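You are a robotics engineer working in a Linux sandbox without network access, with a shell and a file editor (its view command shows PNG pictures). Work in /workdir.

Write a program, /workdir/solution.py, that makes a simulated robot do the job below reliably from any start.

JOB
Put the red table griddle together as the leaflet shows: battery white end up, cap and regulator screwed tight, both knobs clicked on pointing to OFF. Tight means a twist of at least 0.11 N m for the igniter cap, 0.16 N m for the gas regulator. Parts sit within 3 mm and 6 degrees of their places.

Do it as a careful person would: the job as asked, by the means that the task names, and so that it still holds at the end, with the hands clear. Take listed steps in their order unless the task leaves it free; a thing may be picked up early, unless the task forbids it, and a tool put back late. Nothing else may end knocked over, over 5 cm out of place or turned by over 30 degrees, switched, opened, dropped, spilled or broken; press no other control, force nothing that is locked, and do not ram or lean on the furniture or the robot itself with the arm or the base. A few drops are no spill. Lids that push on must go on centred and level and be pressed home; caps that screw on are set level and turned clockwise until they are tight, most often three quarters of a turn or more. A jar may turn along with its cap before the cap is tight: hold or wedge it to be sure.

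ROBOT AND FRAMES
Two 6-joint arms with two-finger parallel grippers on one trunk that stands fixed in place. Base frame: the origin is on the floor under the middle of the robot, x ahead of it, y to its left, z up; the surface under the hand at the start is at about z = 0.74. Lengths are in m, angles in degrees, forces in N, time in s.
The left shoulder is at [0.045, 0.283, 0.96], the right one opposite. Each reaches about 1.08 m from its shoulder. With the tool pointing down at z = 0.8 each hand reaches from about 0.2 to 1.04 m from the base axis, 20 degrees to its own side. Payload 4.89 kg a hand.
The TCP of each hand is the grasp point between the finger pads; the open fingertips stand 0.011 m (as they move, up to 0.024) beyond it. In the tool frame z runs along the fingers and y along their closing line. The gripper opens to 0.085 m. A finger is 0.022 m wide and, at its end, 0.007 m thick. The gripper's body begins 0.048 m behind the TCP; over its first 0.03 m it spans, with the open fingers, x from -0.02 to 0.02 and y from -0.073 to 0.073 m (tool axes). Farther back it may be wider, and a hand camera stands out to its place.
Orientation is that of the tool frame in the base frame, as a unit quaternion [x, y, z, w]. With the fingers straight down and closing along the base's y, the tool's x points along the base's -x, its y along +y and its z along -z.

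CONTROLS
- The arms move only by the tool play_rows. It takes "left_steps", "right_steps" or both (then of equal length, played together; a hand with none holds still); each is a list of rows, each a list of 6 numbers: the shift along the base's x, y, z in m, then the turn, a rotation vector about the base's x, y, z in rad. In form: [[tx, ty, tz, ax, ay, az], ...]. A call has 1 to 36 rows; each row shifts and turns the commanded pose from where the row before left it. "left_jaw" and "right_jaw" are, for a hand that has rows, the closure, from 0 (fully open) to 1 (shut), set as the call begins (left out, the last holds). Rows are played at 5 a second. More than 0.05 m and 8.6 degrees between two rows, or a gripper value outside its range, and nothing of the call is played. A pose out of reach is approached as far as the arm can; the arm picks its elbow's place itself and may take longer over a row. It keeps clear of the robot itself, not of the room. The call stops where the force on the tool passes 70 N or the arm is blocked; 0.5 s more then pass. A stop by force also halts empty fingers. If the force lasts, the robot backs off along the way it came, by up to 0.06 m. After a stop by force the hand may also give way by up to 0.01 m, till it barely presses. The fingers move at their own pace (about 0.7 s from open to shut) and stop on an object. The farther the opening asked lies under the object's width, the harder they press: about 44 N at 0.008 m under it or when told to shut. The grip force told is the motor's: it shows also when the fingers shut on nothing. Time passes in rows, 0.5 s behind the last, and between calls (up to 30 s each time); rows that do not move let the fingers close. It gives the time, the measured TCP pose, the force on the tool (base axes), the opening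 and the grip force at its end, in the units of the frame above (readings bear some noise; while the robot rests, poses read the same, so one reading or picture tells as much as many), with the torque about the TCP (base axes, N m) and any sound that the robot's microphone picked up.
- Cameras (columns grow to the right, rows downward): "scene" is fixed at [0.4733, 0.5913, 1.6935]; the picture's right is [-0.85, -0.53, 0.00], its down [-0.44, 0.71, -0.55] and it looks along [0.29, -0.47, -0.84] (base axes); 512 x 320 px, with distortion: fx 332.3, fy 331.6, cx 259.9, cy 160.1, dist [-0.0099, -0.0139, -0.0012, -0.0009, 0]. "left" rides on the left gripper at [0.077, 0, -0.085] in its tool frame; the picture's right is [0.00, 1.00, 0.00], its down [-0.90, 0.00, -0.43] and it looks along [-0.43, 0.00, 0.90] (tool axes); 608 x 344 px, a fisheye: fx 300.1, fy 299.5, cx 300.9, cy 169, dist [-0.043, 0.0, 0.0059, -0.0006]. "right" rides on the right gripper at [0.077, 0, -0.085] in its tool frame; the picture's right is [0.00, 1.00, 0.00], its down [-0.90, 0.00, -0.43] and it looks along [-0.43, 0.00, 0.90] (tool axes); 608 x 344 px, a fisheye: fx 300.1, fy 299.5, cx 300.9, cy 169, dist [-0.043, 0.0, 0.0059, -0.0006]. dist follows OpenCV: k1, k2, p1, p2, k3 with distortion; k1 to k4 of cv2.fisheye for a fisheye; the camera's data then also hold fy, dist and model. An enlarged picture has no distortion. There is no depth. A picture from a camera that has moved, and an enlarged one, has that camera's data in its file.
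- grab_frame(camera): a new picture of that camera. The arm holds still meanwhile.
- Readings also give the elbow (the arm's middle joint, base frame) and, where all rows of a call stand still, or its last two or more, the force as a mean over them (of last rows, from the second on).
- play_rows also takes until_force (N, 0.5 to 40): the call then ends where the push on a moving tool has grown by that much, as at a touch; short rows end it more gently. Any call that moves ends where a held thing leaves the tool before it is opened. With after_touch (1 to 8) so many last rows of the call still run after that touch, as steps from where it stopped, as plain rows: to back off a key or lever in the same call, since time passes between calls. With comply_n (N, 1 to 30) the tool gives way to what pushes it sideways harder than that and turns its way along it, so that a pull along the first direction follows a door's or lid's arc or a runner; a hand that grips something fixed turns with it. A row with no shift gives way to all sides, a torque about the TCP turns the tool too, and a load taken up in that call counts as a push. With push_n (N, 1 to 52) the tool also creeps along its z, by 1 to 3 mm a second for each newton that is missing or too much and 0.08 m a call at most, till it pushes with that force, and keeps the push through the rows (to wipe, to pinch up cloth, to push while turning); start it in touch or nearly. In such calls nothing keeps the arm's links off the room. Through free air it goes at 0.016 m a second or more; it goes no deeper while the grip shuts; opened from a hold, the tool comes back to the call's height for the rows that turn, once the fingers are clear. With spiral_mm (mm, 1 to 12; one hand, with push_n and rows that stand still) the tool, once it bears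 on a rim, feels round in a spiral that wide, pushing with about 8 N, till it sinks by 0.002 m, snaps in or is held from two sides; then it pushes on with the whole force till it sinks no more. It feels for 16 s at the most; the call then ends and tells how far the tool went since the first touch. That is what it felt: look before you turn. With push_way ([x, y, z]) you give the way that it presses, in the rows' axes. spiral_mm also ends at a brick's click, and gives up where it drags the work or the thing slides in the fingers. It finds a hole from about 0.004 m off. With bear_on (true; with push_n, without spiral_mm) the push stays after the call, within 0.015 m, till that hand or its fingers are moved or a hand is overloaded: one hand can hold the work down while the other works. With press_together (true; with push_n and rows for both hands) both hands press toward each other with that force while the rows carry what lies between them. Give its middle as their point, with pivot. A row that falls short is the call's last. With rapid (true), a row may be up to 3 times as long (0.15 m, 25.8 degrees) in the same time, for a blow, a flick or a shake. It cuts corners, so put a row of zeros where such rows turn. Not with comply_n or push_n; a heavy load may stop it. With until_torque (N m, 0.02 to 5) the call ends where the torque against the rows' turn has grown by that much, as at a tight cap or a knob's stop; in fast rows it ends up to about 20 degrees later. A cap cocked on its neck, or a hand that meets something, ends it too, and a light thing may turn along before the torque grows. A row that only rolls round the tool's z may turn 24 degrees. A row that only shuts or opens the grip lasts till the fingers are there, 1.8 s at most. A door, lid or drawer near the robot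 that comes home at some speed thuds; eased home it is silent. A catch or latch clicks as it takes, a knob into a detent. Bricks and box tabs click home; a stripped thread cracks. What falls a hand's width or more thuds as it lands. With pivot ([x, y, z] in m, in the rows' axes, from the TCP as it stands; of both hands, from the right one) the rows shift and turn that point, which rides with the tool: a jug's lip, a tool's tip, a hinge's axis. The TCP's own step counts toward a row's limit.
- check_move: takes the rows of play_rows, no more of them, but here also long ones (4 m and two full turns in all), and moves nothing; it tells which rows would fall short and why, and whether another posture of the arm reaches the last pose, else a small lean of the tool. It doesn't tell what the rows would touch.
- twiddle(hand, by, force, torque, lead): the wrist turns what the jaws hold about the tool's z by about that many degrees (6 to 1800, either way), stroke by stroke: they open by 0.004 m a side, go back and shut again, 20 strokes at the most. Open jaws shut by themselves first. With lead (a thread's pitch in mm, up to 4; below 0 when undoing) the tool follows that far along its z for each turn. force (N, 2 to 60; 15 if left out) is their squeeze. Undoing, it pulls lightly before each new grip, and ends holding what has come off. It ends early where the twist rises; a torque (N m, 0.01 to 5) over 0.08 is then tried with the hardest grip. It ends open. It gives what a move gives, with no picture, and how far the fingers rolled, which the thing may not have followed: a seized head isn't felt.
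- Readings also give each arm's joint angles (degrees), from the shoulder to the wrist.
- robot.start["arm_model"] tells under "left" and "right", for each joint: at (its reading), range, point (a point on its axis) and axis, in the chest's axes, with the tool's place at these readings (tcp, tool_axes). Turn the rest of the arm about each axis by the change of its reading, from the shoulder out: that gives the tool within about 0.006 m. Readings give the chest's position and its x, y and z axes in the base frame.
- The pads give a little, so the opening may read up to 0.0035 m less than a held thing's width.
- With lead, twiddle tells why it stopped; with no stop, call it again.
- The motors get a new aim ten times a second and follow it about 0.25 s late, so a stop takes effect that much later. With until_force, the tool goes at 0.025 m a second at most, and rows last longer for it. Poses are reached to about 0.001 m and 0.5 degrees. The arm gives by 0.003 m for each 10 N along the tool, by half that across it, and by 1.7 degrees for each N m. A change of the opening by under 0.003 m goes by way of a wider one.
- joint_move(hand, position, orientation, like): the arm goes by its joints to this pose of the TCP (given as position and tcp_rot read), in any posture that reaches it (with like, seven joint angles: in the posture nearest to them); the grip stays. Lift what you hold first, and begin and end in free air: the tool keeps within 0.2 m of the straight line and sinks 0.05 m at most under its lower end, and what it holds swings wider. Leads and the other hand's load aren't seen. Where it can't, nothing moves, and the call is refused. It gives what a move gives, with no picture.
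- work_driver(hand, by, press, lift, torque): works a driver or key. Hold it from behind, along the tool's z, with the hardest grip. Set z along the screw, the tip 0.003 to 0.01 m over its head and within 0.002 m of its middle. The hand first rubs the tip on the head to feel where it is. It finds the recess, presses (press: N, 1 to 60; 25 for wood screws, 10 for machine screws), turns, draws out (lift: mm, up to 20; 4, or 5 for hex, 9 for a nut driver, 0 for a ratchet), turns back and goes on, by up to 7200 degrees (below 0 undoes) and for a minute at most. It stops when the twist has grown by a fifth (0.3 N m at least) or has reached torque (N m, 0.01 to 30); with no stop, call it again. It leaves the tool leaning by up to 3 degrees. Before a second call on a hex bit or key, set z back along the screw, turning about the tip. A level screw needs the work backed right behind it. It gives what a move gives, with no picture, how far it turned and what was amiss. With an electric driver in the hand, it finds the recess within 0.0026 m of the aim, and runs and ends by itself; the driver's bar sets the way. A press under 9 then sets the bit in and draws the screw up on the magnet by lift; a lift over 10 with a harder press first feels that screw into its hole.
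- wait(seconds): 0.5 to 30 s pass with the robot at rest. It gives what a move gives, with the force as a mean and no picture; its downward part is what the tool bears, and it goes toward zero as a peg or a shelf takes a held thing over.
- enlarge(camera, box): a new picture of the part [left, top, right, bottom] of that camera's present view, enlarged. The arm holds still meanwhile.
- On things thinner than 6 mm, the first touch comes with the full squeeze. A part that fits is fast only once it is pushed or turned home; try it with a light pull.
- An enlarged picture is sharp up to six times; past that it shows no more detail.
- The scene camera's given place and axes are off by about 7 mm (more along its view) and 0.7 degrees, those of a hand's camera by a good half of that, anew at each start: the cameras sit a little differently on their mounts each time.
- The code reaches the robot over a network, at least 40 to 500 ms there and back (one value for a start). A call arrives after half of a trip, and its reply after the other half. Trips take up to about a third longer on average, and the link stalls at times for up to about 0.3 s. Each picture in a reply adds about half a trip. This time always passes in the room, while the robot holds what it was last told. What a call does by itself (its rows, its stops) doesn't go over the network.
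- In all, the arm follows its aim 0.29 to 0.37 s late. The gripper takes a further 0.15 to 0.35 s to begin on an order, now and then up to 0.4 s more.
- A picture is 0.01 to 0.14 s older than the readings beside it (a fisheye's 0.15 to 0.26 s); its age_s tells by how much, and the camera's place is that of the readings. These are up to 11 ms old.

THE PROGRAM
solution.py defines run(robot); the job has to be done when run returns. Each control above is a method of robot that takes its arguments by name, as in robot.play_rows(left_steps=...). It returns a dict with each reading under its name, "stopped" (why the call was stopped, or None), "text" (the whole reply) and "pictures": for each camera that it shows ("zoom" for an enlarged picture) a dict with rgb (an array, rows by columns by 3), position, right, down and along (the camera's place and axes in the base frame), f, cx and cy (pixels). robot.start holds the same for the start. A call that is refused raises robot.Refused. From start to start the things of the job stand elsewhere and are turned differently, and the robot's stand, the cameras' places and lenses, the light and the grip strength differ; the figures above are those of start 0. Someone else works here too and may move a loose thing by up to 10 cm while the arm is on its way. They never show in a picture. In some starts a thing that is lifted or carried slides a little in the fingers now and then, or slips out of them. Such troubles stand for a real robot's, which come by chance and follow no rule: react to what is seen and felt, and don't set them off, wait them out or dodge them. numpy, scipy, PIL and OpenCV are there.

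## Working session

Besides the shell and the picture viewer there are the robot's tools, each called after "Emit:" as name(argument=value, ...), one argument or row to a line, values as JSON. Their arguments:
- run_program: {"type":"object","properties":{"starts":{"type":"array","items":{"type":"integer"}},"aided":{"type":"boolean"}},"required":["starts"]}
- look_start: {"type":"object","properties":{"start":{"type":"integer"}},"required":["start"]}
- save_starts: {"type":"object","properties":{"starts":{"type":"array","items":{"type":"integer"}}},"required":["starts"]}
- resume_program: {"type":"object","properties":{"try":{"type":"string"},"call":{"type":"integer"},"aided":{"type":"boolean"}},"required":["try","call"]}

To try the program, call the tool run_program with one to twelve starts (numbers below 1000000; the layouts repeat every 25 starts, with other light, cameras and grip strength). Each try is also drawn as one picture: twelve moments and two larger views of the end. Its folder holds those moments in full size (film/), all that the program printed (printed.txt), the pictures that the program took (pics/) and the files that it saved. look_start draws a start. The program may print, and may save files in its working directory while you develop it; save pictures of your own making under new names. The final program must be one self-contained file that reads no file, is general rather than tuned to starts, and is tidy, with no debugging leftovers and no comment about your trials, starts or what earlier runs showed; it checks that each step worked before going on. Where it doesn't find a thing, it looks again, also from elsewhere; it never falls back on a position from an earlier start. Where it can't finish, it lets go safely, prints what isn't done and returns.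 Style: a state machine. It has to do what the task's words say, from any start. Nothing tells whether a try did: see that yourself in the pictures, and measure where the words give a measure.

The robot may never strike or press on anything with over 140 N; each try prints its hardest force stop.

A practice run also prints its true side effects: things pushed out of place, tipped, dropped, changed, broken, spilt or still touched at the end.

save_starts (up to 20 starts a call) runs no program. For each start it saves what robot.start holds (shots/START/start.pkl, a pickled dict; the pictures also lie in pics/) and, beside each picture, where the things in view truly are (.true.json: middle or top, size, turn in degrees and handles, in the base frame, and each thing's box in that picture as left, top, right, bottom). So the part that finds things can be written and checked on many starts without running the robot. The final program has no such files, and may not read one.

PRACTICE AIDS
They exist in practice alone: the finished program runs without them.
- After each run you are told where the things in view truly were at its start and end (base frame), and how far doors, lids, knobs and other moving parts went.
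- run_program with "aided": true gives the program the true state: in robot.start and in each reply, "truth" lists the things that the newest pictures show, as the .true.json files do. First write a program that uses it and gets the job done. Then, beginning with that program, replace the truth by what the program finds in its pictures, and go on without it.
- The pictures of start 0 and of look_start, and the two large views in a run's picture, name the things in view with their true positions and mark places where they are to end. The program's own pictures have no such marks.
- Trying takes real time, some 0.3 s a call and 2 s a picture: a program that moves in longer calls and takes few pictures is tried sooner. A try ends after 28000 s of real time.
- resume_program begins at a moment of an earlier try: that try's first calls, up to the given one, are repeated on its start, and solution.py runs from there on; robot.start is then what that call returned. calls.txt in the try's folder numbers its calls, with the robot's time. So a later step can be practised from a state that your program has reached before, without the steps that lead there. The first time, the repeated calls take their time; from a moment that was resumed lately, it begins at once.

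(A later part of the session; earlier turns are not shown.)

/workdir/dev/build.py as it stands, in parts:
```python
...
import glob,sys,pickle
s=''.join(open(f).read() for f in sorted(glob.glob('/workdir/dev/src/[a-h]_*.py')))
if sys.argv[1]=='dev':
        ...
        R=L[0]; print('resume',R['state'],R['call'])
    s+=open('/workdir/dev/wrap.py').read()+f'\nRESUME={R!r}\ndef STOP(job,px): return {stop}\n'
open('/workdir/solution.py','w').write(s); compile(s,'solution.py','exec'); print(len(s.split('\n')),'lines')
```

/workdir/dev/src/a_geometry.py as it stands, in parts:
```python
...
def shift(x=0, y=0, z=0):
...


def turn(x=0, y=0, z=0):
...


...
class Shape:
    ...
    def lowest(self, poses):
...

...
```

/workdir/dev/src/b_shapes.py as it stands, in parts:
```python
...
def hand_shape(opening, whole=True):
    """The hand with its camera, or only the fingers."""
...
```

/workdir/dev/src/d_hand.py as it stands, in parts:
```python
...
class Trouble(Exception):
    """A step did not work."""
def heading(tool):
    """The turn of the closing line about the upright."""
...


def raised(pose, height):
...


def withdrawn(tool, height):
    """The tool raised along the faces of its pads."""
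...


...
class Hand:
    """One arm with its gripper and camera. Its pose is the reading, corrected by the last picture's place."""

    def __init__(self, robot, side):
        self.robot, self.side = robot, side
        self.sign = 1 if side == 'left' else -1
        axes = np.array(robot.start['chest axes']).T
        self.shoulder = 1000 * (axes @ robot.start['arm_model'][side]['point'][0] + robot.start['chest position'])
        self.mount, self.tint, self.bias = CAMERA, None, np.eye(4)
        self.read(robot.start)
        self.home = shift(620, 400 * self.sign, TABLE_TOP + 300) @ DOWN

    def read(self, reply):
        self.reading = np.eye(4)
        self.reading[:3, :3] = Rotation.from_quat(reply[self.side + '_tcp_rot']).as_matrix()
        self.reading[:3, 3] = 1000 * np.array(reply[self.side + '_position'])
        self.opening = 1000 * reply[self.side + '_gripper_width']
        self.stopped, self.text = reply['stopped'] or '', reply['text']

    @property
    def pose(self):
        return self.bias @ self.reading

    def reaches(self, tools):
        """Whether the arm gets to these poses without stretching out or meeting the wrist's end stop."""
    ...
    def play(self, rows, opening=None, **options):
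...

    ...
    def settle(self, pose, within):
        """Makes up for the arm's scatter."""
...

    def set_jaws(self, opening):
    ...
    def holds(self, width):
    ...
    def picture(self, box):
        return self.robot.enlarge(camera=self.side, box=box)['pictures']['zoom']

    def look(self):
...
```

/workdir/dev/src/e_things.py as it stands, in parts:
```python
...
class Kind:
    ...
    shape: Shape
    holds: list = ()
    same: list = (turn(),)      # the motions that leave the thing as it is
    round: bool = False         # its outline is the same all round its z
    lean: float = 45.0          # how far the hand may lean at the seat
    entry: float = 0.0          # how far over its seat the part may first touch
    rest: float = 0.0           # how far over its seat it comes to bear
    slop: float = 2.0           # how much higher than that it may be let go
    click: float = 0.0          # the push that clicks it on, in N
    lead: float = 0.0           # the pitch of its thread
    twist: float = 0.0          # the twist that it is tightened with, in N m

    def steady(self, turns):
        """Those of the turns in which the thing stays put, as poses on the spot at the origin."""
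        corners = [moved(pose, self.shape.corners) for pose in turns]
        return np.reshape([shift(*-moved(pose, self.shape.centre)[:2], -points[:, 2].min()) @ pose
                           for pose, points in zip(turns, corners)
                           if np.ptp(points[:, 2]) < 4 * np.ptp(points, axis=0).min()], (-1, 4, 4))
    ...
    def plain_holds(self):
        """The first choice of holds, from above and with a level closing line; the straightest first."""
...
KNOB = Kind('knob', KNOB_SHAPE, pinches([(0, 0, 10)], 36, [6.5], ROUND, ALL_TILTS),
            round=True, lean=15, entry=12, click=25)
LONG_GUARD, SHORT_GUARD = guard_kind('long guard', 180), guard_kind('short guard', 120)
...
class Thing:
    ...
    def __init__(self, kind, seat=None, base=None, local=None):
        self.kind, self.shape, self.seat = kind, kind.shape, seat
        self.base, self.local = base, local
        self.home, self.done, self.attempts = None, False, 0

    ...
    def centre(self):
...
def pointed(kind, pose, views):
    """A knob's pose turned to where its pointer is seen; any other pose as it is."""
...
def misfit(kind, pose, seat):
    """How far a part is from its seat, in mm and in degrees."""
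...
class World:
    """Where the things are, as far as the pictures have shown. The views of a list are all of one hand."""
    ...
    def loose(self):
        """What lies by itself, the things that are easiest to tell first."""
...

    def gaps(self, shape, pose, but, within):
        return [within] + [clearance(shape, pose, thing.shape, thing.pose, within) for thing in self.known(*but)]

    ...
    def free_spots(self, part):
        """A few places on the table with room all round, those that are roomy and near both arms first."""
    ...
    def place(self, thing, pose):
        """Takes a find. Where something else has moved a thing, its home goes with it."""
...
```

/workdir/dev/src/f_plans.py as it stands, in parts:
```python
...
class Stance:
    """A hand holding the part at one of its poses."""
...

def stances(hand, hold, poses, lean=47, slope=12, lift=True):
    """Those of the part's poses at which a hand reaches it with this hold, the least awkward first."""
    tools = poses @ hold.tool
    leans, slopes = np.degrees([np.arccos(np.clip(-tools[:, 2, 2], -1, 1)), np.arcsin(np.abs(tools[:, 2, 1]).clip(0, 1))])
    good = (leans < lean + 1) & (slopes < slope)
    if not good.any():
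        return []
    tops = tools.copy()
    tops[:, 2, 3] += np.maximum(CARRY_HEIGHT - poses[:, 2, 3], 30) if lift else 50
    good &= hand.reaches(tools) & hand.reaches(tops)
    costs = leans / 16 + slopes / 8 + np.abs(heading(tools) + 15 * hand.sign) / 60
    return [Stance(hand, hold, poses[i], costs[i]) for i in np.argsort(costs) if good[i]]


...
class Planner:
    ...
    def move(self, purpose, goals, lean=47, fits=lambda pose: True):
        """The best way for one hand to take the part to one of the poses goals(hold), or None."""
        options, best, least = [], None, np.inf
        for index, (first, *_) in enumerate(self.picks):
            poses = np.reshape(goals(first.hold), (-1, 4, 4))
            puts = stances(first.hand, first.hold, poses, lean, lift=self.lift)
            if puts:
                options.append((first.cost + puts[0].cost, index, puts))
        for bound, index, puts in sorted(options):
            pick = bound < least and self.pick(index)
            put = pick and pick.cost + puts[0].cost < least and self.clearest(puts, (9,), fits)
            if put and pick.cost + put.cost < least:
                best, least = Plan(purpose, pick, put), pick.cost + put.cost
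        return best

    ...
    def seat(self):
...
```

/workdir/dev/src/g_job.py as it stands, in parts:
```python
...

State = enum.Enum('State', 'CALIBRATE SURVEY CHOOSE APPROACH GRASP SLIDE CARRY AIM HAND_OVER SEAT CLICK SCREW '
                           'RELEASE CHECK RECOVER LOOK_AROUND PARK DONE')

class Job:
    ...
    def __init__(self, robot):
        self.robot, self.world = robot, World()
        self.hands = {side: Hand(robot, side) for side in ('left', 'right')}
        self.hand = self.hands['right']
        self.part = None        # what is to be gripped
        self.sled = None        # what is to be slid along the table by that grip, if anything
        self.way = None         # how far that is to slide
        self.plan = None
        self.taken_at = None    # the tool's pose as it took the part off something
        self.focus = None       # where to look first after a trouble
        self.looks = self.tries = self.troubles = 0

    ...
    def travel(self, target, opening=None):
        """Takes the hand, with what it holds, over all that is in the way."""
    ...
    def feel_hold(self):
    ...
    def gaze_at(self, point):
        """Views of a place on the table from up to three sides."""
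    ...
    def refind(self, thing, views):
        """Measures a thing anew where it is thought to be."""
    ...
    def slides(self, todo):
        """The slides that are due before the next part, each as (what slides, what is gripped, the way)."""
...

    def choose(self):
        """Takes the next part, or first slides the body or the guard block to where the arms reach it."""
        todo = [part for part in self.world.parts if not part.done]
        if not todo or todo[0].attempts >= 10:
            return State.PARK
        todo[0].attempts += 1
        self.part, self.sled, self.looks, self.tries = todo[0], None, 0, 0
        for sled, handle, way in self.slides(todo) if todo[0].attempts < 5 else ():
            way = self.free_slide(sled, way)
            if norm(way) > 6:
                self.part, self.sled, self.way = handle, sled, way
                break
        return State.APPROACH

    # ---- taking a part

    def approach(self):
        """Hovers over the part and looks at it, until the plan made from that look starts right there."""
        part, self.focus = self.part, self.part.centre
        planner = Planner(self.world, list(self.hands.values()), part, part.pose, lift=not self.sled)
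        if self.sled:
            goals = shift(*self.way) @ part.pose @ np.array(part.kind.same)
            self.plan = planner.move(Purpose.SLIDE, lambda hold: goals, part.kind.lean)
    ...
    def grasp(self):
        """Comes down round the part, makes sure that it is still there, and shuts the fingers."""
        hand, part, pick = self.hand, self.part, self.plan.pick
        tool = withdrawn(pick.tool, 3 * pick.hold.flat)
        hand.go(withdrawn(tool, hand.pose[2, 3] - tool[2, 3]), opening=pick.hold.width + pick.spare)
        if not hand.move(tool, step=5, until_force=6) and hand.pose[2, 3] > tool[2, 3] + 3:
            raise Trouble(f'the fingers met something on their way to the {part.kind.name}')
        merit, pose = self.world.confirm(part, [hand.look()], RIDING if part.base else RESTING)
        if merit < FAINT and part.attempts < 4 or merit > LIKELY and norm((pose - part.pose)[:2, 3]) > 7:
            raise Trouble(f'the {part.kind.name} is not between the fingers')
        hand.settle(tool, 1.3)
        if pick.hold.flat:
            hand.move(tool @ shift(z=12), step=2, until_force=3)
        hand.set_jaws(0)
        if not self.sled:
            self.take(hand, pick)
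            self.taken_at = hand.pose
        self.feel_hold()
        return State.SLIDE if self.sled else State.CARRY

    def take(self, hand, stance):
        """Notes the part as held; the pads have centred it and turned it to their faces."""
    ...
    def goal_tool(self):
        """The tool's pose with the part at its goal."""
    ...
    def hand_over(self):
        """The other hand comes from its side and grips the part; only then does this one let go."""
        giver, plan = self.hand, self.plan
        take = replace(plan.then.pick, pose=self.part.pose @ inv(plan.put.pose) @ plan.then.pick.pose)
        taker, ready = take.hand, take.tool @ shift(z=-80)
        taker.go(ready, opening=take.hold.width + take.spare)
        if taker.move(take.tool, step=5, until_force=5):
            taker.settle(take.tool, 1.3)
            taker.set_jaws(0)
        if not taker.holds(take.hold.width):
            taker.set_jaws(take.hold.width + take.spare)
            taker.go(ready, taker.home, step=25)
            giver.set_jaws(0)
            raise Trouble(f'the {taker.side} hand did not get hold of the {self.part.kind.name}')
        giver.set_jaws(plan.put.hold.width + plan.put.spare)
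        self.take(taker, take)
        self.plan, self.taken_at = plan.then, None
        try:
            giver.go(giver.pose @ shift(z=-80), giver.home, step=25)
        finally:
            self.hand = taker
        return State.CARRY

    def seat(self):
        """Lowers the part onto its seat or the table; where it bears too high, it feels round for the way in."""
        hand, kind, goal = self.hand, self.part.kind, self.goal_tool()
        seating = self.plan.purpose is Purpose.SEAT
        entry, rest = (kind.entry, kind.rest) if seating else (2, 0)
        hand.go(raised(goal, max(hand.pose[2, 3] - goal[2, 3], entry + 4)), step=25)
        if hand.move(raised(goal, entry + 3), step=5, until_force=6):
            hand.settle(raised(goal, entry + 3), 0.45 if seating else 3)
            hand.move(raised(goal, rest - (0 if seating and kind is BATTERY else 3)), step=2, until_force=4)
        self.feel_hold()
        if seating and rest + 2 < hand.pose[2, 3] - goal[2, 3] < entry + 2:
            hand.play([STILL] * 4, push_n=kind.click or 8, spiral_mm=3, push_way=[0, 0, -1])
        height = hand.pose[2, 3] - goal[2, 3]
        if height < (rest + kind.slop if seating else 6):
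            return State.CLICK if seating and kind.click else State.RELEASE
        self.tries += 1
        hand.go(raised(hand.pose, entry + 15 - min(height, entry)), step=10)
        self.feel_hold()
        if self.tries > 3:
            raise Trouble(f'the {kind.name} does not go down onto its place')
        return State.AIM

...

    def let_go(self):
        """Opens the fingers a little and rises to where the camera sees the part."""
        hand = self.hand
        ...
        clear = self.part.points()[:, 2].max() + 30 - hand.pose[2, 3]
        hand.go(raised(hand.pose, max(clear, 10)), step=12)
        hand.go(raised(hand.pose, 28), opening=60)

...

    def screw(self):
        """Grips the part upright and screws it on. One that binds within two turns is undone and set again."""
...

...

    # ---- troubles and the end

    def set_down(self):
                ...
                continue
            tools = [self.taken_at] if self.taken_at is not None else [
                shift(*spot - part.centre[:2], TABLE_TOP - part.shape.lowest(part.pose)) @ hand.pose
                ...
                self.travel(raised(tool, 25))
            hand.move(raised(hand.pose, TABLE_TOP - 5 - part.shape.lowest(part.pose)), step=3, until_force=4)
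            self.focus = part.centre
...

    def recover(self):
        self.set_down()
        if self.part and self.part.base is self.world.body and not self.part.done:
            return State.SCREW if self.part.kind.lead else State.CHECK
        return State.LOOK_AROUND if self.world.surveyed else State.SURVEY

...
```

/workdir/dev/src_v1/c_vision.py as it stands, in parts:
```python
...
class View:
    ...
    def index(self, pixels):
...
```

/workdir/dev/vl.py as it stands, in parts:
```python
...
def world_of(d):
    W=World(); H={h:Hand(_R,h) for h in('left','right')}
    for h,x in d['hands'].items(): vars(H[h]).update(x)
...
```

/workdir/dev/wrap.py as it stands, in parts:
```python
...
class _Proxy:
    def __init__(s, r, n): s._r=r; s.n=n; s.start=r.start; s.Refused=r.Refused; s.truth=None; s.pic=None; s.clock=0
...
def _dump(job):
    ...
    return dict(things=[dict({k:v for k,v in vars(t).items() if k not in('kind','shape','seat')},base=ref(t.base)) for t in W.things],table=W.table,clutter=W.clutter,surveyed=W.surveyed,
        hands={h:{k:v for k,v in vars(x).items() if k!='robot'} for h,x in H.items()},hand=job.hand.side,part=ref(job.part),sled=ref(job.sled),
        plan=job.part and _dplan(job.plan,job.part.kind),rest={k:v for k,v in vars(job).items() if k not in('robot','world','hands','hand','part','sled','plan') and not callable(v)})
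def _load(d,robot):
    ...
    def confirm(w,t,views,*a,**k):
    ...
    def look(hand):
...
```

Emit:
resume_program(
  try="runs/016_start2",
  call=136,
  aided=true,
)

```text
start 2: the program ran to its end; ended at 489 s after 11 calls; force stops 0; side effects: none; picture: runs/021_start2/film.png
truly, at the start (base frame, m): table griddle body middle [0.875, 0.084, 0.781], turned -88.0 degrees; burner tube middle [0.774, -0.122, 0.749], turned -94.0 degrees; burner tube middle [0.69, -0.175, 0.749], turned -90.0 degrees; igniter battery middle [0.929, -0.148, 0.771], turned -93.0 degrees; short wind guard middle [0.93, 0.368, 0.772], turned -80.0 degrees; short wind guard middle [0.969, 0.375, 0.772], turned -80.0 degrees; long wind guard middle [1.009, 0.382, 0.772], turned -80.0 degrees; drip cup middle [1.016, -0.238, 0.76], turned -59.0 degrees; small cooking plate middle [0.743, 0.463, 0.759], turned -92.0 degrees; control knob middle [0.751, -0.231, 0.75], turned -48.0 degrees; control knob middle [0.676, -0.289, 0.75], turned -137.0 degrees; igniter cap middle [0.91, -0.229, 0.75], turned -88.0 degrees; gas regulator middle [0.847, -0.36, 0.765], turned -89.0 degrees; guard block middle [0.969, 0.375, 0.75], turned -80.0 degrees
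truly, at the end (base frame, m): table griddle body middle [0.803, 0.083, 0.781], turned -88.0 degrees; burner tube middle [0.818, 0.024, 0.783], turned -88.0 degrees; burner tube middle [0.813, 0.142, 0.783], turned -88.0 degrees; igniter battery middle [0.679, 0.19, 0.781], turned -85.0 degrees; short wind guard middle [0.93, 0.368, 0.772], turned -80.0 degrees; short wind guard middle [0.969, 0.375, 0.772], turned -80.0 degrees; long wind guard middle [1.009, 0.382, 0.772], turned -80.0 degrees; drip cup middle [1.016, -0.238, 0.76], turned -59.0 degrees; small cooking plate middle [0.743, 0.463, 0.759], turned -92.0 degrees; control knob middle [0.681, 0.123, 0.798], turned -86.0 degrees; control knob middle [0.676, -0.289, 0.75], turned -137.0 degrees; igniter cap middle [0.679, 0.19, 0.798], turned -116.0 degrees; gas regulator middle [0.685, -0.03, 0.815], turned -84.0 degrees; battery holder middle [0.929, -0.148, 0.75], turned -93.0 degrees; guard block middle [0.969, 0.375, 0.75], turned -80.0 degrees
[0.6804, 0.1218, 0.8331]
{'until_force': 4} [680.  122.6 817.8] [0.4, 0.3, -2.2] [0.0, -0.05, -0.03] 35.6 ['heard: snap', 'stopped in row 10 (right hand): the force on the tool changed by as much as was asked; the']
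["stopped in row 10 (right hand): the force on the tool changed by as much as was asked; the commanded pose now lies on the row's line, as far along as the tool got"]
[0.68, 0.1226, 0.8178] [-0.3, -0.4, -2.1] False
{'right_jaw': 0.47} [679.6 122.9 818. ] [-0.3, 0.2, 0.0] [0.0, 0.0, 0.01] 45.7 []
[([0.803, 0.083, 0.781], -88.0), ([0.681, 0.123, 0.798], -86.0), ([0.676, -0.289, 0.75], -137.0)]
{'right_jaw': 1} [679.6 122.7 818. ] [-0.5, -0.1, 0.2] [0.0, 0.02, -0.03] 35.5 []
{'push_n': 5, 'push_way': [0, 0, -1]} [679.6 122.7 818. ] [-1.7, -1.0, 4.9] [-0.09, 0.01, -0.02] 35.5 []
{'push_n': 10, 'push_way': [0, 0, -1]} [679.5 122.7 817.9] [-2.4, -1.1, 10.2] [-0.18, 0.03, -0.04] 35.5 []
{'push_n': 15, 'push_way': [0, 0, -1]} [679.5 122.7 817.8] [-3.9, -2.9, 15.2] [-0.09, 0.07, -0.02] 35.5 []
{'push_n': 20, 'push_way': [0, 0, -1]} [680.2 122.6 814.4] [-1.3, -3.6, 16.7] [-0.1, 0.03, -0.02] 35.5 []
{'right_jaw': 0.47} [680.2 122.5 814.4] [0.0, -0.4, 0.5] [0.0, -0.04, 0.02] 45.6 []
[([0.803, 0.083, 0.781], -88.0), ([0.681, 0.123, 0.798], -86.0), ([0.676, -0.289, 0.75], -137.0)]
```

```bash
cd /workdir; head -3 runs/021_start2/printed.txt
```

```text
[0.6804, 0.1218, 0.8331]
{'until_force': 4} [680.  122.6 817.8] [0.4, 0.3, -2.2] [0.0, -0.05, -0.03] 35.6 ['heard: snap', 'stopped in row 10 (right hand): the force on the tool changed by as much as was asked; the']
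["stopped in row 10 (right hand): the force on the tool changed by as much as was asked; the commanded pose now lies on the row's line, as far along as the tool got"]
```

```bash
cd /workdir/dev
python - <<'EOF'
def sub(f,*pairs):
    s=open(f).read()
    for a,b in pairs:
        assert s.count(a)==1,(f,a,s.count(a))
        s=s.replace(a,b)
    open(f,'w').write(s)
open('ed.py','w').write('''def sub(f,*pairs):
    f='/workdir/dev/src/'+{'a':'a_geometry','b':'b_shapes','c':'c_vision','d':'d_hand','e':'e_things','f':'f_plans','g':'g_job'}[f]+'.py' if len(f)==1 else f
    s=open(f).read()
    for a,b in pairs:
        if isinstance(a,tuple):
            assert s.count(a[0])==1,(f,a,s.count(a[0])); i=s.index(a[0]); j=s.index(a[1],i) if a[1] else len(s); s=s[:i]+b+s[j:]
        else:
            assert s.count(a)==1,(f,a,s.count(a)); s=s.replace(a,b)
    open(f,'w').write(s)
''')
EOF
python - <<'EOF'
import sys; sys.path.insert(0,'/workdir/dev')
from ed import sub
sub('d',("""    def __init__(self, robot, side):
        self.robot, self.side = robot, side
""","""    def __init__(self, robot, side, sounds):
        self.robot, self.side, self.sounds = robot, side, sounds
"""),
("""        self.stopped, self.text = reply['stopped'] or '', reply['text']
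""","""        self.stopped, self.text = reply['stopped'] or '', reply['text']
        self.listen(reply)

    def listen(self, reply):
        \"\"\"Notes the snap of a knob that clicks on and the pop of one that comes loose.\"\"\"
        self.sounds += re.findall('snap|pop', ' '.join(re.findall('heard: .*', reply['text'])))
"""),
("""        return self.robot.enlarge(camera=self.side, box=box)['pictures']['zoom']
""","""        reply = self.robot.enlarge(camera=self.side, box=box)
        self.listen(reply)
        return reply['pictures']['zoom']
"""))
sub('e',("    click: float = 0.0          # the push that clicks it on, in N\n","    clicks: bool = False        # it is fast only once it has clicked on\n"),
("entry=12, click=25)","entry=12, clicks=True)"),
("self.home, self.done, self.attempts = None, False, 0","self.home, self.done, self.attempts, self.rolled = None, False, 0, 0.0"),
("""    def gaps(self, shape""","""    def sits(self, part, pose):
        apart, askew = misfit(part.kind, pose, self.seat(part))
        return apart < 2.8 and askew < 5.5

    def gaps(self, shape"""))
sub('f',("puts = stances(first.hand, first.hold, poses, lean, lift=self.lift)","puts = stances(first.hand, first.hold, poses, lean, lift=self.lift)"),
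("lean=47, slope=12, lift=True","lean=47, slope=32, lift=True"))
sub('g',
("""SEAT CLICK SCREW '
                           'RELEASE CHECK RECOVER""","""SEAT CLICK RETRY '
                           'RELEASE SCREW UNSCREW CHECK INSPECT RECOVER"""),
("""        self.robot, self.world = robot, World()
        self.hands = {side: Hand(robot, side) for side in ('left', 'right')}""","""        self.robot, self.world, self.sounds = robot, World(), []
        self.hands = {side: Hand(robot, side, self.sounds) for side in ('left', 'right')}"""),
("        self.taken_at = None    # the tool's pose as it took the part off something\n","        self.taken_from = None  # where the part lay\n"),
(("    def choose(self):","        for sled, handle, way in"),'''    def choose(self):
        """Takes the next part, or first slides the body or the guard block to where the arms reach it."""
        world = self.world
        for part in world.parts:
            if part.kind.clicks and part.done and 'pop' in self.sounds:
                part.put(part.pose)
                part.done = False
        self.sounds.clear()
        todo = [part for part in world.parts if not part.done]
        if not todo or todo[0].attempts >= 10:
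            return State.PARK
        part = todo[0]
        part.attempts += 1
        self.part, self.sled, self.looks, self.tries = part, None, 0, 0
        if part.base is world.body and part.kind.lead:
            return State.SCREW
        if part.kind.clicks and part.base is world.body:
            part.put(part.pose)
        elif not part.kind.clicks and not part.kind.lead and world.sits(part, part.pose):
            part.put(world.seat(part), world.body)
            return State.INSPECT
'''),
("self.slides(todo) if todo[0].attempts < 5","self.slides(todo) if part.attempts < 5"),
("""            self.take(hand, pick)
            self.taken_at = hand.pose
""","""            self.take(hand, pick)
            self.taken_from = pick.pose
"""),
("self.plan, self.taken_at = plan.then, None","self.plan, self.taken_from = plan.then, None"),
("push_n=kind.click or 8, spiral_mm=3","push_n=8, spiral_mm=3"),
(("        height = hand.pose[2, 3] - goal[2, 3]\n","    def let_go(self):"),'''        if hand.pose[2, 3] - goal[2, 3] > (rest + kind.slop if seating else 6) and not self.clicked():
            return State.RETRY
        return State.CLICK if seating and kind.clicks else State.RELEASE

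    def clicked(self):
        return self.sounds[-1:] == ['snap']

    def click(self):
        """Pushes a little harder each time, till the part is heard to click on."""
        for push in (8, 12, 16):
            if not self.clicked():
                self.hand.play([STILL] * 5, push_n=push, push_way=[0, 0, -1])
        return State.RELEASE if self.clicked() else State.RETRY

    def retry(self):
        """Lifts a part that has not gone home, to aim anew."""
        hand, kind = self.hand, self.part.kind
        hand.go(raised(hand.pose, max(10, self.goal_tool()[2, 3] + kind.entry + 15 - hand.pose[2, 3])), step=10)
        self.feel_hold()
        self.tries += 1
        if self.tries > 3:
            raise Trouble(f'the {kind.name} does not go home')
        return State.AIM

'''),
("""        hand.go(raised(hand.pose, max(clear, 10)), step=12)
""","""        hand.go(withdrawn(hand.pose, max(clear, 10)), step=12)
"""),
(("    def screw(self):","    # ---- troubles and the end"),'''    def straddle(self):
        """Brings the open fingers upright round a part that sits on its thread; gives that stance."""
        hand, part, hold = self.plan.put.hand, self.part, self.part.kind.plain_holds[0]
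        self.use(hand)
        spin = turn(z=heading(self.plan.put.tool) - heading(part.pose))
        stance = Stance(hand, hold, raised(part.pose, part.kind.rest) @ spin)
        if norm((stance.tool - hand.pose)[:3, 3]) > 25:
            self.travel(raised(stance.tool, 70), hold.width + 10)
        hand.set_jaws(hold.width + 10)
        hand.go(stance.tool, step=10)
        hand.settle(stance.tool, 0.7)
        return stance

    def screw(self):
        """Screws the part on till it is tight. One that binds early or never is not on its thread."""
        hand, part, kind = self.straddle().hand, self.part, self.part.kind
        for _ in range(3):
            part.rolled += hand.screw(1080, torque=kind.twist, lead=kind.lead)
            tight = 'torque asked for' in hand.text
            if tight or part.rolled > 2500:
                break
        self.let_go()
        if tight and part.rolled > 540:
            return State.CHECK
        return State.UNSCREW

    def unscrew(self):
        """Takes the part off its thread, to set it anew."""
        part, stance = self.part, self.straddle()
        stance.hand.screw(-1800, lead=-part.kind.lead)
        part.rolled, self.taken_from = 0.0, None
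        part.put(stance.pose)
        if not stance.hand.holds(stance.hold.width):
            raise Trouble(f'the {part.kind.name} does not come off its thread')
        stance.hand.set_jaws(0)
        self.take(stance.hand, replace(stance, pose=stance.hand.pose @ inv(stance.hold.tool)))
        return State.RETRY

    def measure(self, views, spread):
        """Where the part is seen near its seat, or None."""
        self.refind(self.world.body, views)
        merit, pose = self.world.confirm(self.part, views, spread)
        return pointed(self.part.kind, pose, views) if merit > LIKELY else None

    def accept(self, pose):
        part = self.part
        part.done = pose is not None and self.world.sits(part, pose) and (self.clicked() or not part.kind.clicks)
        if part.done and part.kind.clicks:
            self.sounds.clear()
        return part.done

    def check(self):
        """Looks whether the part sits in its place."""
        return State.CHOOSE if self.accept(self.measure([self.hand.look()], RIDING)) else State.INSPECT

    def inspect(self):
        """Looks at a doubtful part from three sides."""
        part, self.focus = self.part, self.part.centre
        pose = self.measure(self.gaze_at(part.centre), TUMBLED)
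        if self.accept(pose):
            return State.CHOOSE
        if part.kind.lead and pose is not None and misfit(part.kind, pose, part.pose)[0] < 12:
            return State.UNSCREW
        part.put(pose)
        raise Trouble(f'the {part.kind.name} does not sit in its place')

'''),
(("            tools = [self.taken_at]","            hand.move(raised(hand.pose, TABLE_TOP - 5"),'''            lowered = raised(part.pose, TABLE_TOP - part.shape.lowest(part.pose))
            poses = [self.taken_from] + [shift(*spot - part.centre[:2]) @ lowered for spot in world.free_spots(part)]
            tools = (pose @ inv(part.local) for pose in poses if pose is not None)
            shape = hand_shape(round(hand.opening + 10))
            tool = next((tool for tool in tools if hand.reaches(tool) and world.gap(shape, tool, part) > -2), None)
            if tool is not None and norm((tool - hand.pose)[:3, 3]) > 5 and self.troubles < 22:
                self.travel(raised(tool, 25))
'''),
("""        if self.part and self.part.base is self.world.body and not self.part.done:
            return State.SCREW if self.part.kind.lead else State.CHECK
""",""))
s=open('/workdir/dev/wrap.py').read()
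s=s.replace("if k!='robot'} for h,x in H.items()}","if k not in('robot','sounds')} for h,x in H.items()}").replace("'part','sled','plan') and","'part','sled','plan','sounds') and")
open('/workdir/dev/wrap.py','w').write(s)
s=open('/workdir/dev/vl.py').read()
s=s.replace("Hand(_R,h)","Hand(_R,h,[])"); open('/workdir/dev/vl.py','w').write(s)
EOF
python build.py dev; OMP_NUM_THREADS=1 python t12.py 2 | head -5
```

```text
1900 lines
== start 2 [887.74  82.76 740.08  -0.03   0.01   1.52]
 slide body [-79.  -2.   0.] SLIDE [l w3+20 c1.2 lean0 hd-88] -> [l w3+9 c1.2 lean0 hd-88] 0.1s
  burner tube SEAT [r w18+20 c0.8 lean8 hd-0] -> [r w18+9 c0.7 lean8 hd2] 3.3s
  burner tube SEAT [r w18+9 c3.2 lean0 hd-4] -> [r w18+9 c0.2 lean0 hd2] 3.9s
  battery SEAT [r w14+20 c0.6 lean8 hd11] -> [r w14+9 c1.1 lean8 hd17] 0.4sTraceback (most recent call last):
  File "/workdir/dev/t12.py", line 25, in <module>
    plan=P.any_way(); print(' ',part.kind.name,_pl(plan),f'{time.time()-t0:.1f}s',flush=True)
                      ~~~~~^^^^^^^^^^^^^^^^^^^^^^^^^^^^^^^^^^^^^^^^^^^^^^^^^^^^^^^^^^^^^^^^^^
BrokenPipeError: [Errno 32] Broken pipe
Exception ignored on flushing sys.stdout:
BrokenPipeError: [Errno 32] Broken pipe
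```

Emit:
run_program(
  starts=[0,1,2,3],
  aided=true,
)

```text
start 0: the program ran to its end; ended at 546 s after 133 calls; force stops 0; side effects: none; picture: runs/022_start0/film.png
truly, at the start (base frame, m): table griddle body middle [0.84, 0.076, 0.781], turned -87.0 degrees; burner tube middle [0.78, -0.115, 0.749], turned -90.0 degrees; burner tube middle [0.774, -0.185, 0.749], turned -92.0 degrees; igniter battery middle [0.899, -0.192, 0.771], turned -94.0 degrees; short wind guard middle [0.886, 0.366, 0.772], turned -93.0 degrees; short wind guard middle [0.926, 0.364, 0.772], turned -93.0 degrees; long wind guard middle [0.966, 0.361, 0.772], turned -93.0 degrees; drip cup middle [1.0, -0.214, 0.76], turned -90.0 degrees; small cooking plate middle [0.736, 0.441, 0.759], turned -93.0 degrees; control knob middle [0.787, -0.248, 0.75], turned -86.0 degrees; control knob middle [0.731, -0.345, 0.75], turned -88.0 degrees; igniter cap middle [0.94, -0.247, 0.75], turned -98.0 degrees; gas regulator middle [0.937, -0.323, 0.765], turned -85.0 degrees; battery holder middle [0.899, -0.192, 0.75], turned -94.0 degrees; orange napkin middle [0.725, -0.641, 0.746]
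truly, at the end (base frame, m): table griddle body middle [0.804, 0.075, 0.781], turned -87.0 degrees; burner tube middle [0.814, 0.135, 0.783], turned -87.0 degrees; burner tube middle [0.787, -0.076, 0.749], turned 94.0 degrees; igniter battery middle [0.899, -0.192, 0.771], turned -94.0 degrees; short wind guard middle [0.886, 0.366, 0.772], turned -93.0 degrees; short wind guard middle [0.926, 0.364, 0.772], turned -93.0 degrees; long wind guard middle [0.966, 0.361, 0.772], turned -93.0 degrees; drip cup middle [1.0, -0.214, 0.76], turned -90.0 degrees; small cooking plate middle [0.736, 0.441, 0.759], turned -93.0 degrees; control knob middle [0.787, -0.248, 0.75], turned -86.0 degrees; control knob middle [0.731, -0.345, 0.75], turned -88.0 degrees; igniter cap middle [0.94, -0.247, 0.75], turned -98.0 degrees; gas regulator middle [0.937, -0.323, 0.765], turned -85.0 degrees; orange napkin middle [0.725, -0.641, 0.746]; guard block middle [0.926, 0.364, 0.75], turned -93.0 degrees
# 50 CARRY: the right hand was stopped: stopped in row 14 (right hand): the held thing left the tool; the commanded pose is now the measured one
# 58 APPROACH: no way to take the burner tube
# 66 APPROACH: no way to take the burner tube
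# 74 APPROACH: no way to take the burner tube
# 82 APPROACH: no way to take the burner tube
# 90 APPROACH: no way to take the burner tube
# 98 APPROACH: no way to take the burner tube
# 106 APPROACH: no way to take the burner tube
# 114 APPROACH: no way to take the burner tube
# 122 APPROACH: no way to take the burner tube
Not done: burner tube, battery, igniter cap, gas regulator, knob, knob, long guard, short guard, short guard, drip cup, cooking plate
clock 546.0 calls 133 cpu 417

start 1: the program ran to its end; ended at 1650 s after 538 calls; force stops 0; side effects: none; picture: runs/022_start1/film.png
truly, at the start (base frame, m): table griddle body middle [0.856, 0.089, 0.781], turned -92.0 degrees; burner tube middle [0.738, -0.109, 0.749], turned -94.0 degrees; burner tube middle [0.695, -0.167, 0.749], turned -89.0 degrees; igniter battery middle [0.89, -0.148, 0.771], turned -122.0 degrees; short wind guard middle [0.92, 0.394, 0.772], turned -81.0 degrees; short wind guard middle [0.959, 0.401, 0.772], turned -81.0 degrees; long wind guard middle [0.999, 0.407, 0.772], turned -81.0 degrees; drip cup middle [0.909, -0.303, 0.76], turned -84.0 degrees; small cooking plate middle [0.752, 0.426, 0.759], turned -89.0 degrees; control knob middle [0.747, -0.235, 0.75], turned -56.0 degrees; control knob middle [0.715, -0.314, 0.75], turned -154.0 degrees; igniter cap middle [0.864, -0.237, 0.75], turned -62.0 degrees; gas regulator middle [0.843, -0.34, 0.765], turned -73.0 degrees; battery holder middle [0.89, -0.148, 0.75], turned -122.0 degrees
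truly, at the end (base frame, m): table griddle body middle [0.8, 0.092, 0.781], turned -92.0 degrees; burner tube middle [0.814, 0.152, 0.783], turned -92.0 degrees; burner tube middle [0.81, 0.033, 0.783], turned -92.0 degrees; igniter battery middle [0.682, 0.205, 0.781], turned -121.0 degrees; short wind guard middle [0.815, 0.237, 0.8], turned -1.0 degrees; short wind guard middle [0.807, -0.054, 0.8], turned -2.0 degrees; long wind guard middle [0.908, 0.123, 0.8], turned -92.0 degrees; drip cup middle [0.914, -0.309, 0.76], turned -81.0 degrees; small cooking plate middle [0.752, 0.426, 0.759], turned -89.0 degrees; control knob middle [0.681, 0.138, 0.798], turned -91.0 degrees; control knob middle [0.678, 0.052, 0.798], turned -92.0 degrees; igniter cap middle [0.682, 0.205, 0.798], turned -97.0 degrees; gas regulator middle [0.676, -0.015, 0.815], turned -72.0 degrees; orange napkin middle [0.725, -0.641, 0.746]; guard block middle [0.96, 0.403, 0.75], turned -81.0 degrees
# 53 GRASP: the fingers met something on their way to the burner tube
# 87 AIM: the battery has slid too far in the fingers
# 257 AIM: the body is not where it was
# 357 AIM: the body is not where it was
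# 375 AIM: the body is not where it was
# 394 AIM: the body is not where it was
# 413 AIM: the body is not where it was
# 432 AIM: the body is not where it was
# 451 AIM: the body is not where it was
# 471 AIM: the body is not where it was
# 489 AIM: the body is not where it was
# 507 AIM: the body is not where it was
# 525 AIM: the body is not where it was
Not done: drip cup, cooking plate
clock 1649.5 calls 538 cpu 486

start 2: the program ran to its end; ended at 986 s after 318 calls; force stops 0; side effects: none; picture: runs/022_start2/film.png
truly, at the start (base frame, m): table griddle body middle [0.875, 0.084, 0.781], turned -88.0 degrees; burner tube middle [0.774, -0.122, 0.749], turned -94.0 degrees; burner tube middle [0.69, -0.175, 0.749], turned -90.0 degrees; igniter battery middle [0.929, -0.148, 0.771], turned -93.0 degrees; short wind guard middle [0.93, 0.368, 0.772], turned -80.0 degrees; short wind guard middle [0.969, 0.375, 0.772], turned -80.0 degrees; long wind guard middle [1.009, 0.382, 0.772], turned -80.0 degrees; drip cup middle [1.016, -0.238, 0.76], turned -59.0 degrees; small cooking plate middle [0.743, 0.463, 0.759], turned -92.0 degrees; control knob middle [0.751, -0.231, 0.75], turned -48.0 degrees; control knob middle [0.676, -0.289, 0.75], turned -137.0 degrees; igniter cap middle [0.91, -0.229, 0.75], turned -88.0 degrees; gas regulator middle [0.847, -0.36, 0.765], turned -89.0 degrees; guard block middle [0.969, 0.375, 0.75], turned -80.0 degrees
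truly, at the end (base frame, m): table griddle body middle [0.806, 0.083, 0.781], turned -89.0 degrees; burner tube middle [0.815, 0.144, 0.783], turned -89.0 degrees; burner tube middle [0.82, 0.023, 0.783], turned -88.0 degrees; igniter battery middle [0.682, 0.19, 0.781], turned -84.0 degrees; short wind guard middle [0.862, 0.355, 0.772], turned -80.0 degrees; short wind guard middle [0.906, 0.361, 0.772], turned -80.0 degrees; long wind guard middle [0.913, 0.122, 0.8], turned -89.0 degrees; drip cup middle [1.016, -0.238, 0.76], turned -59.0 degrees; small cooking plate middle [0.743, 0.463, 0.759], turned -92.0 degrees; control knob middle [0.686, 0.037, 0.798], turned -88.0 degrees; control knob middle [0.684, 0.123, 0.798], turned -89.0 degrees; igniter cap middle [0.682, 0.19, 0.798], turned -116.0 degrees; gas regulator middle [0.688, -0.03, 0.815], turned -83.0 degrees; orange napkin middle [0.725, -0.641, 0.746]; guard block middle [0.904, 0.363, 0.75], turned -80.0 degrees
# 235 CARRY: the left hand was stopped: stopped in row 8 (left hand): the held thing left the tool; the commanded pose is now the measured one
# 243 APPROACH: no way to take the short guard
# 251 APPROACH: no way to take the short guard
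# 259 APPROACH: no way to take the short guard
# 267 APPROACH: no way to take the short guard
# 275 APPROACH: no way to take the short guard
# 283 APPROACH: no way to take the short guard
# 291 APPROACH: no way to take the short guard
# 299 APPROACH: no way to take the short guard
# 307 APPROACH: no way to take the short guard
Not done: short guard, short guard, drip cup, cooking plate
clock 985.8 calls 318 cpu 420

start 3: the program ran to its end; ended at 1170 s after 312 calls; force stops 0; side effects: tg cap on the floor; picture: runs/022_start3/film.png
truly, at the start (base frame, m): table griddle body middle [0.859, 0.101, 0.781], turned -87.0 degrees; burner tube middle [0.727, -0.089, 0.749], turned -87.0 degrees; burner tube middle [0.72, -0.152, 0.749], turned -93.0 degrees; igniter battery middle [0.901, -0.153, 0.771], turned -66.0 degrees; short wind guard middle [0.938, 0.428, 0.772], turned -96.0 degrees; short wind guard middle [0.978, 0.424, 0.772], turned -96.0 degrees; long wind guard middle [1.018, 0.42, 0.772], turned -96.0 degrees; drip cup middle [1.023, -0.165, 0.76], turned -100.0 degrees; small cooking plate middle [0.735, 0.428, 0.759], turned -97.0 degrees; control knob middle [0.693, -0.213, 0.75], turned -56.0 degrees; control knob middle [0.774, -0.351, 0.75], turned -113.0 degrees; igniter cap middle [0.758, -0.267, 0.75], turned -115.0 degrees; gas regulator middle [0.867, -0.345, 0.765], turned -95.0 degrees; battery holder middle [0.901, -0.153, 0.75], turned -66.0 degrees
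truly, at the end (base frame, m): table griddle body middle [0.799, 0.1, 0.781], turned -87.0 degrees; burner tube middle [0.808, 0.161, 0.783], turned -87.0 degrees; burner tube middle [0.814, 0.041, 0.783], turned -87.0 degrees; igniter battery middle [0.673, 0.204, 0.781], turned -60.0 degrees; short wind guard middle [0.938, 0.428, 0.772], turned -96.0 degrees; short wind guard middle [0.978, 0.424, 0.772], turned -96.0 degrees; long wind guard middle [1.018, 0.42, 0.772], turned -96.0 degrees; drip cup middle [1.023, -0.165, 0.76], turned -100.0 degrees; small cooking plate middle [0.735, 0.428, 0.759], turned -97.0 degrees; control knob middle [0.693, -0.213, 0.75], turned -56.0 degrees; control knob middle [0.774, -0.351, 0.75], turned -113.0 degrees; igniter cap middle [0.253, 0.18, 0.01], turned -40.0 degrees; gas regulator middle [0.867, -0.345, 0.765], turned -95.0 degrees; orange napkin middle [0.725, -0.641, 0.746]
# 112 AIM: the body is not where it was
# 139 GRASP: the igniter cap is not between the fingers
# 164 GRASP: the igniter cap is not between the fingers
# 189 GRASP: the igniter cap is not between the fingers
# 216 GRASP: the igniter cap is not in the fingers as it should be
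# 232 AIM: the body is not where it was
# 263 AIM: the body is not where it was
Not found: igniter cap
Not done: igniter cap, gas regulator, knob, knob, long guard, short guard, short guard, drip cup, cooking plate
clock 1169.9 calls 312 cpu 1829
```

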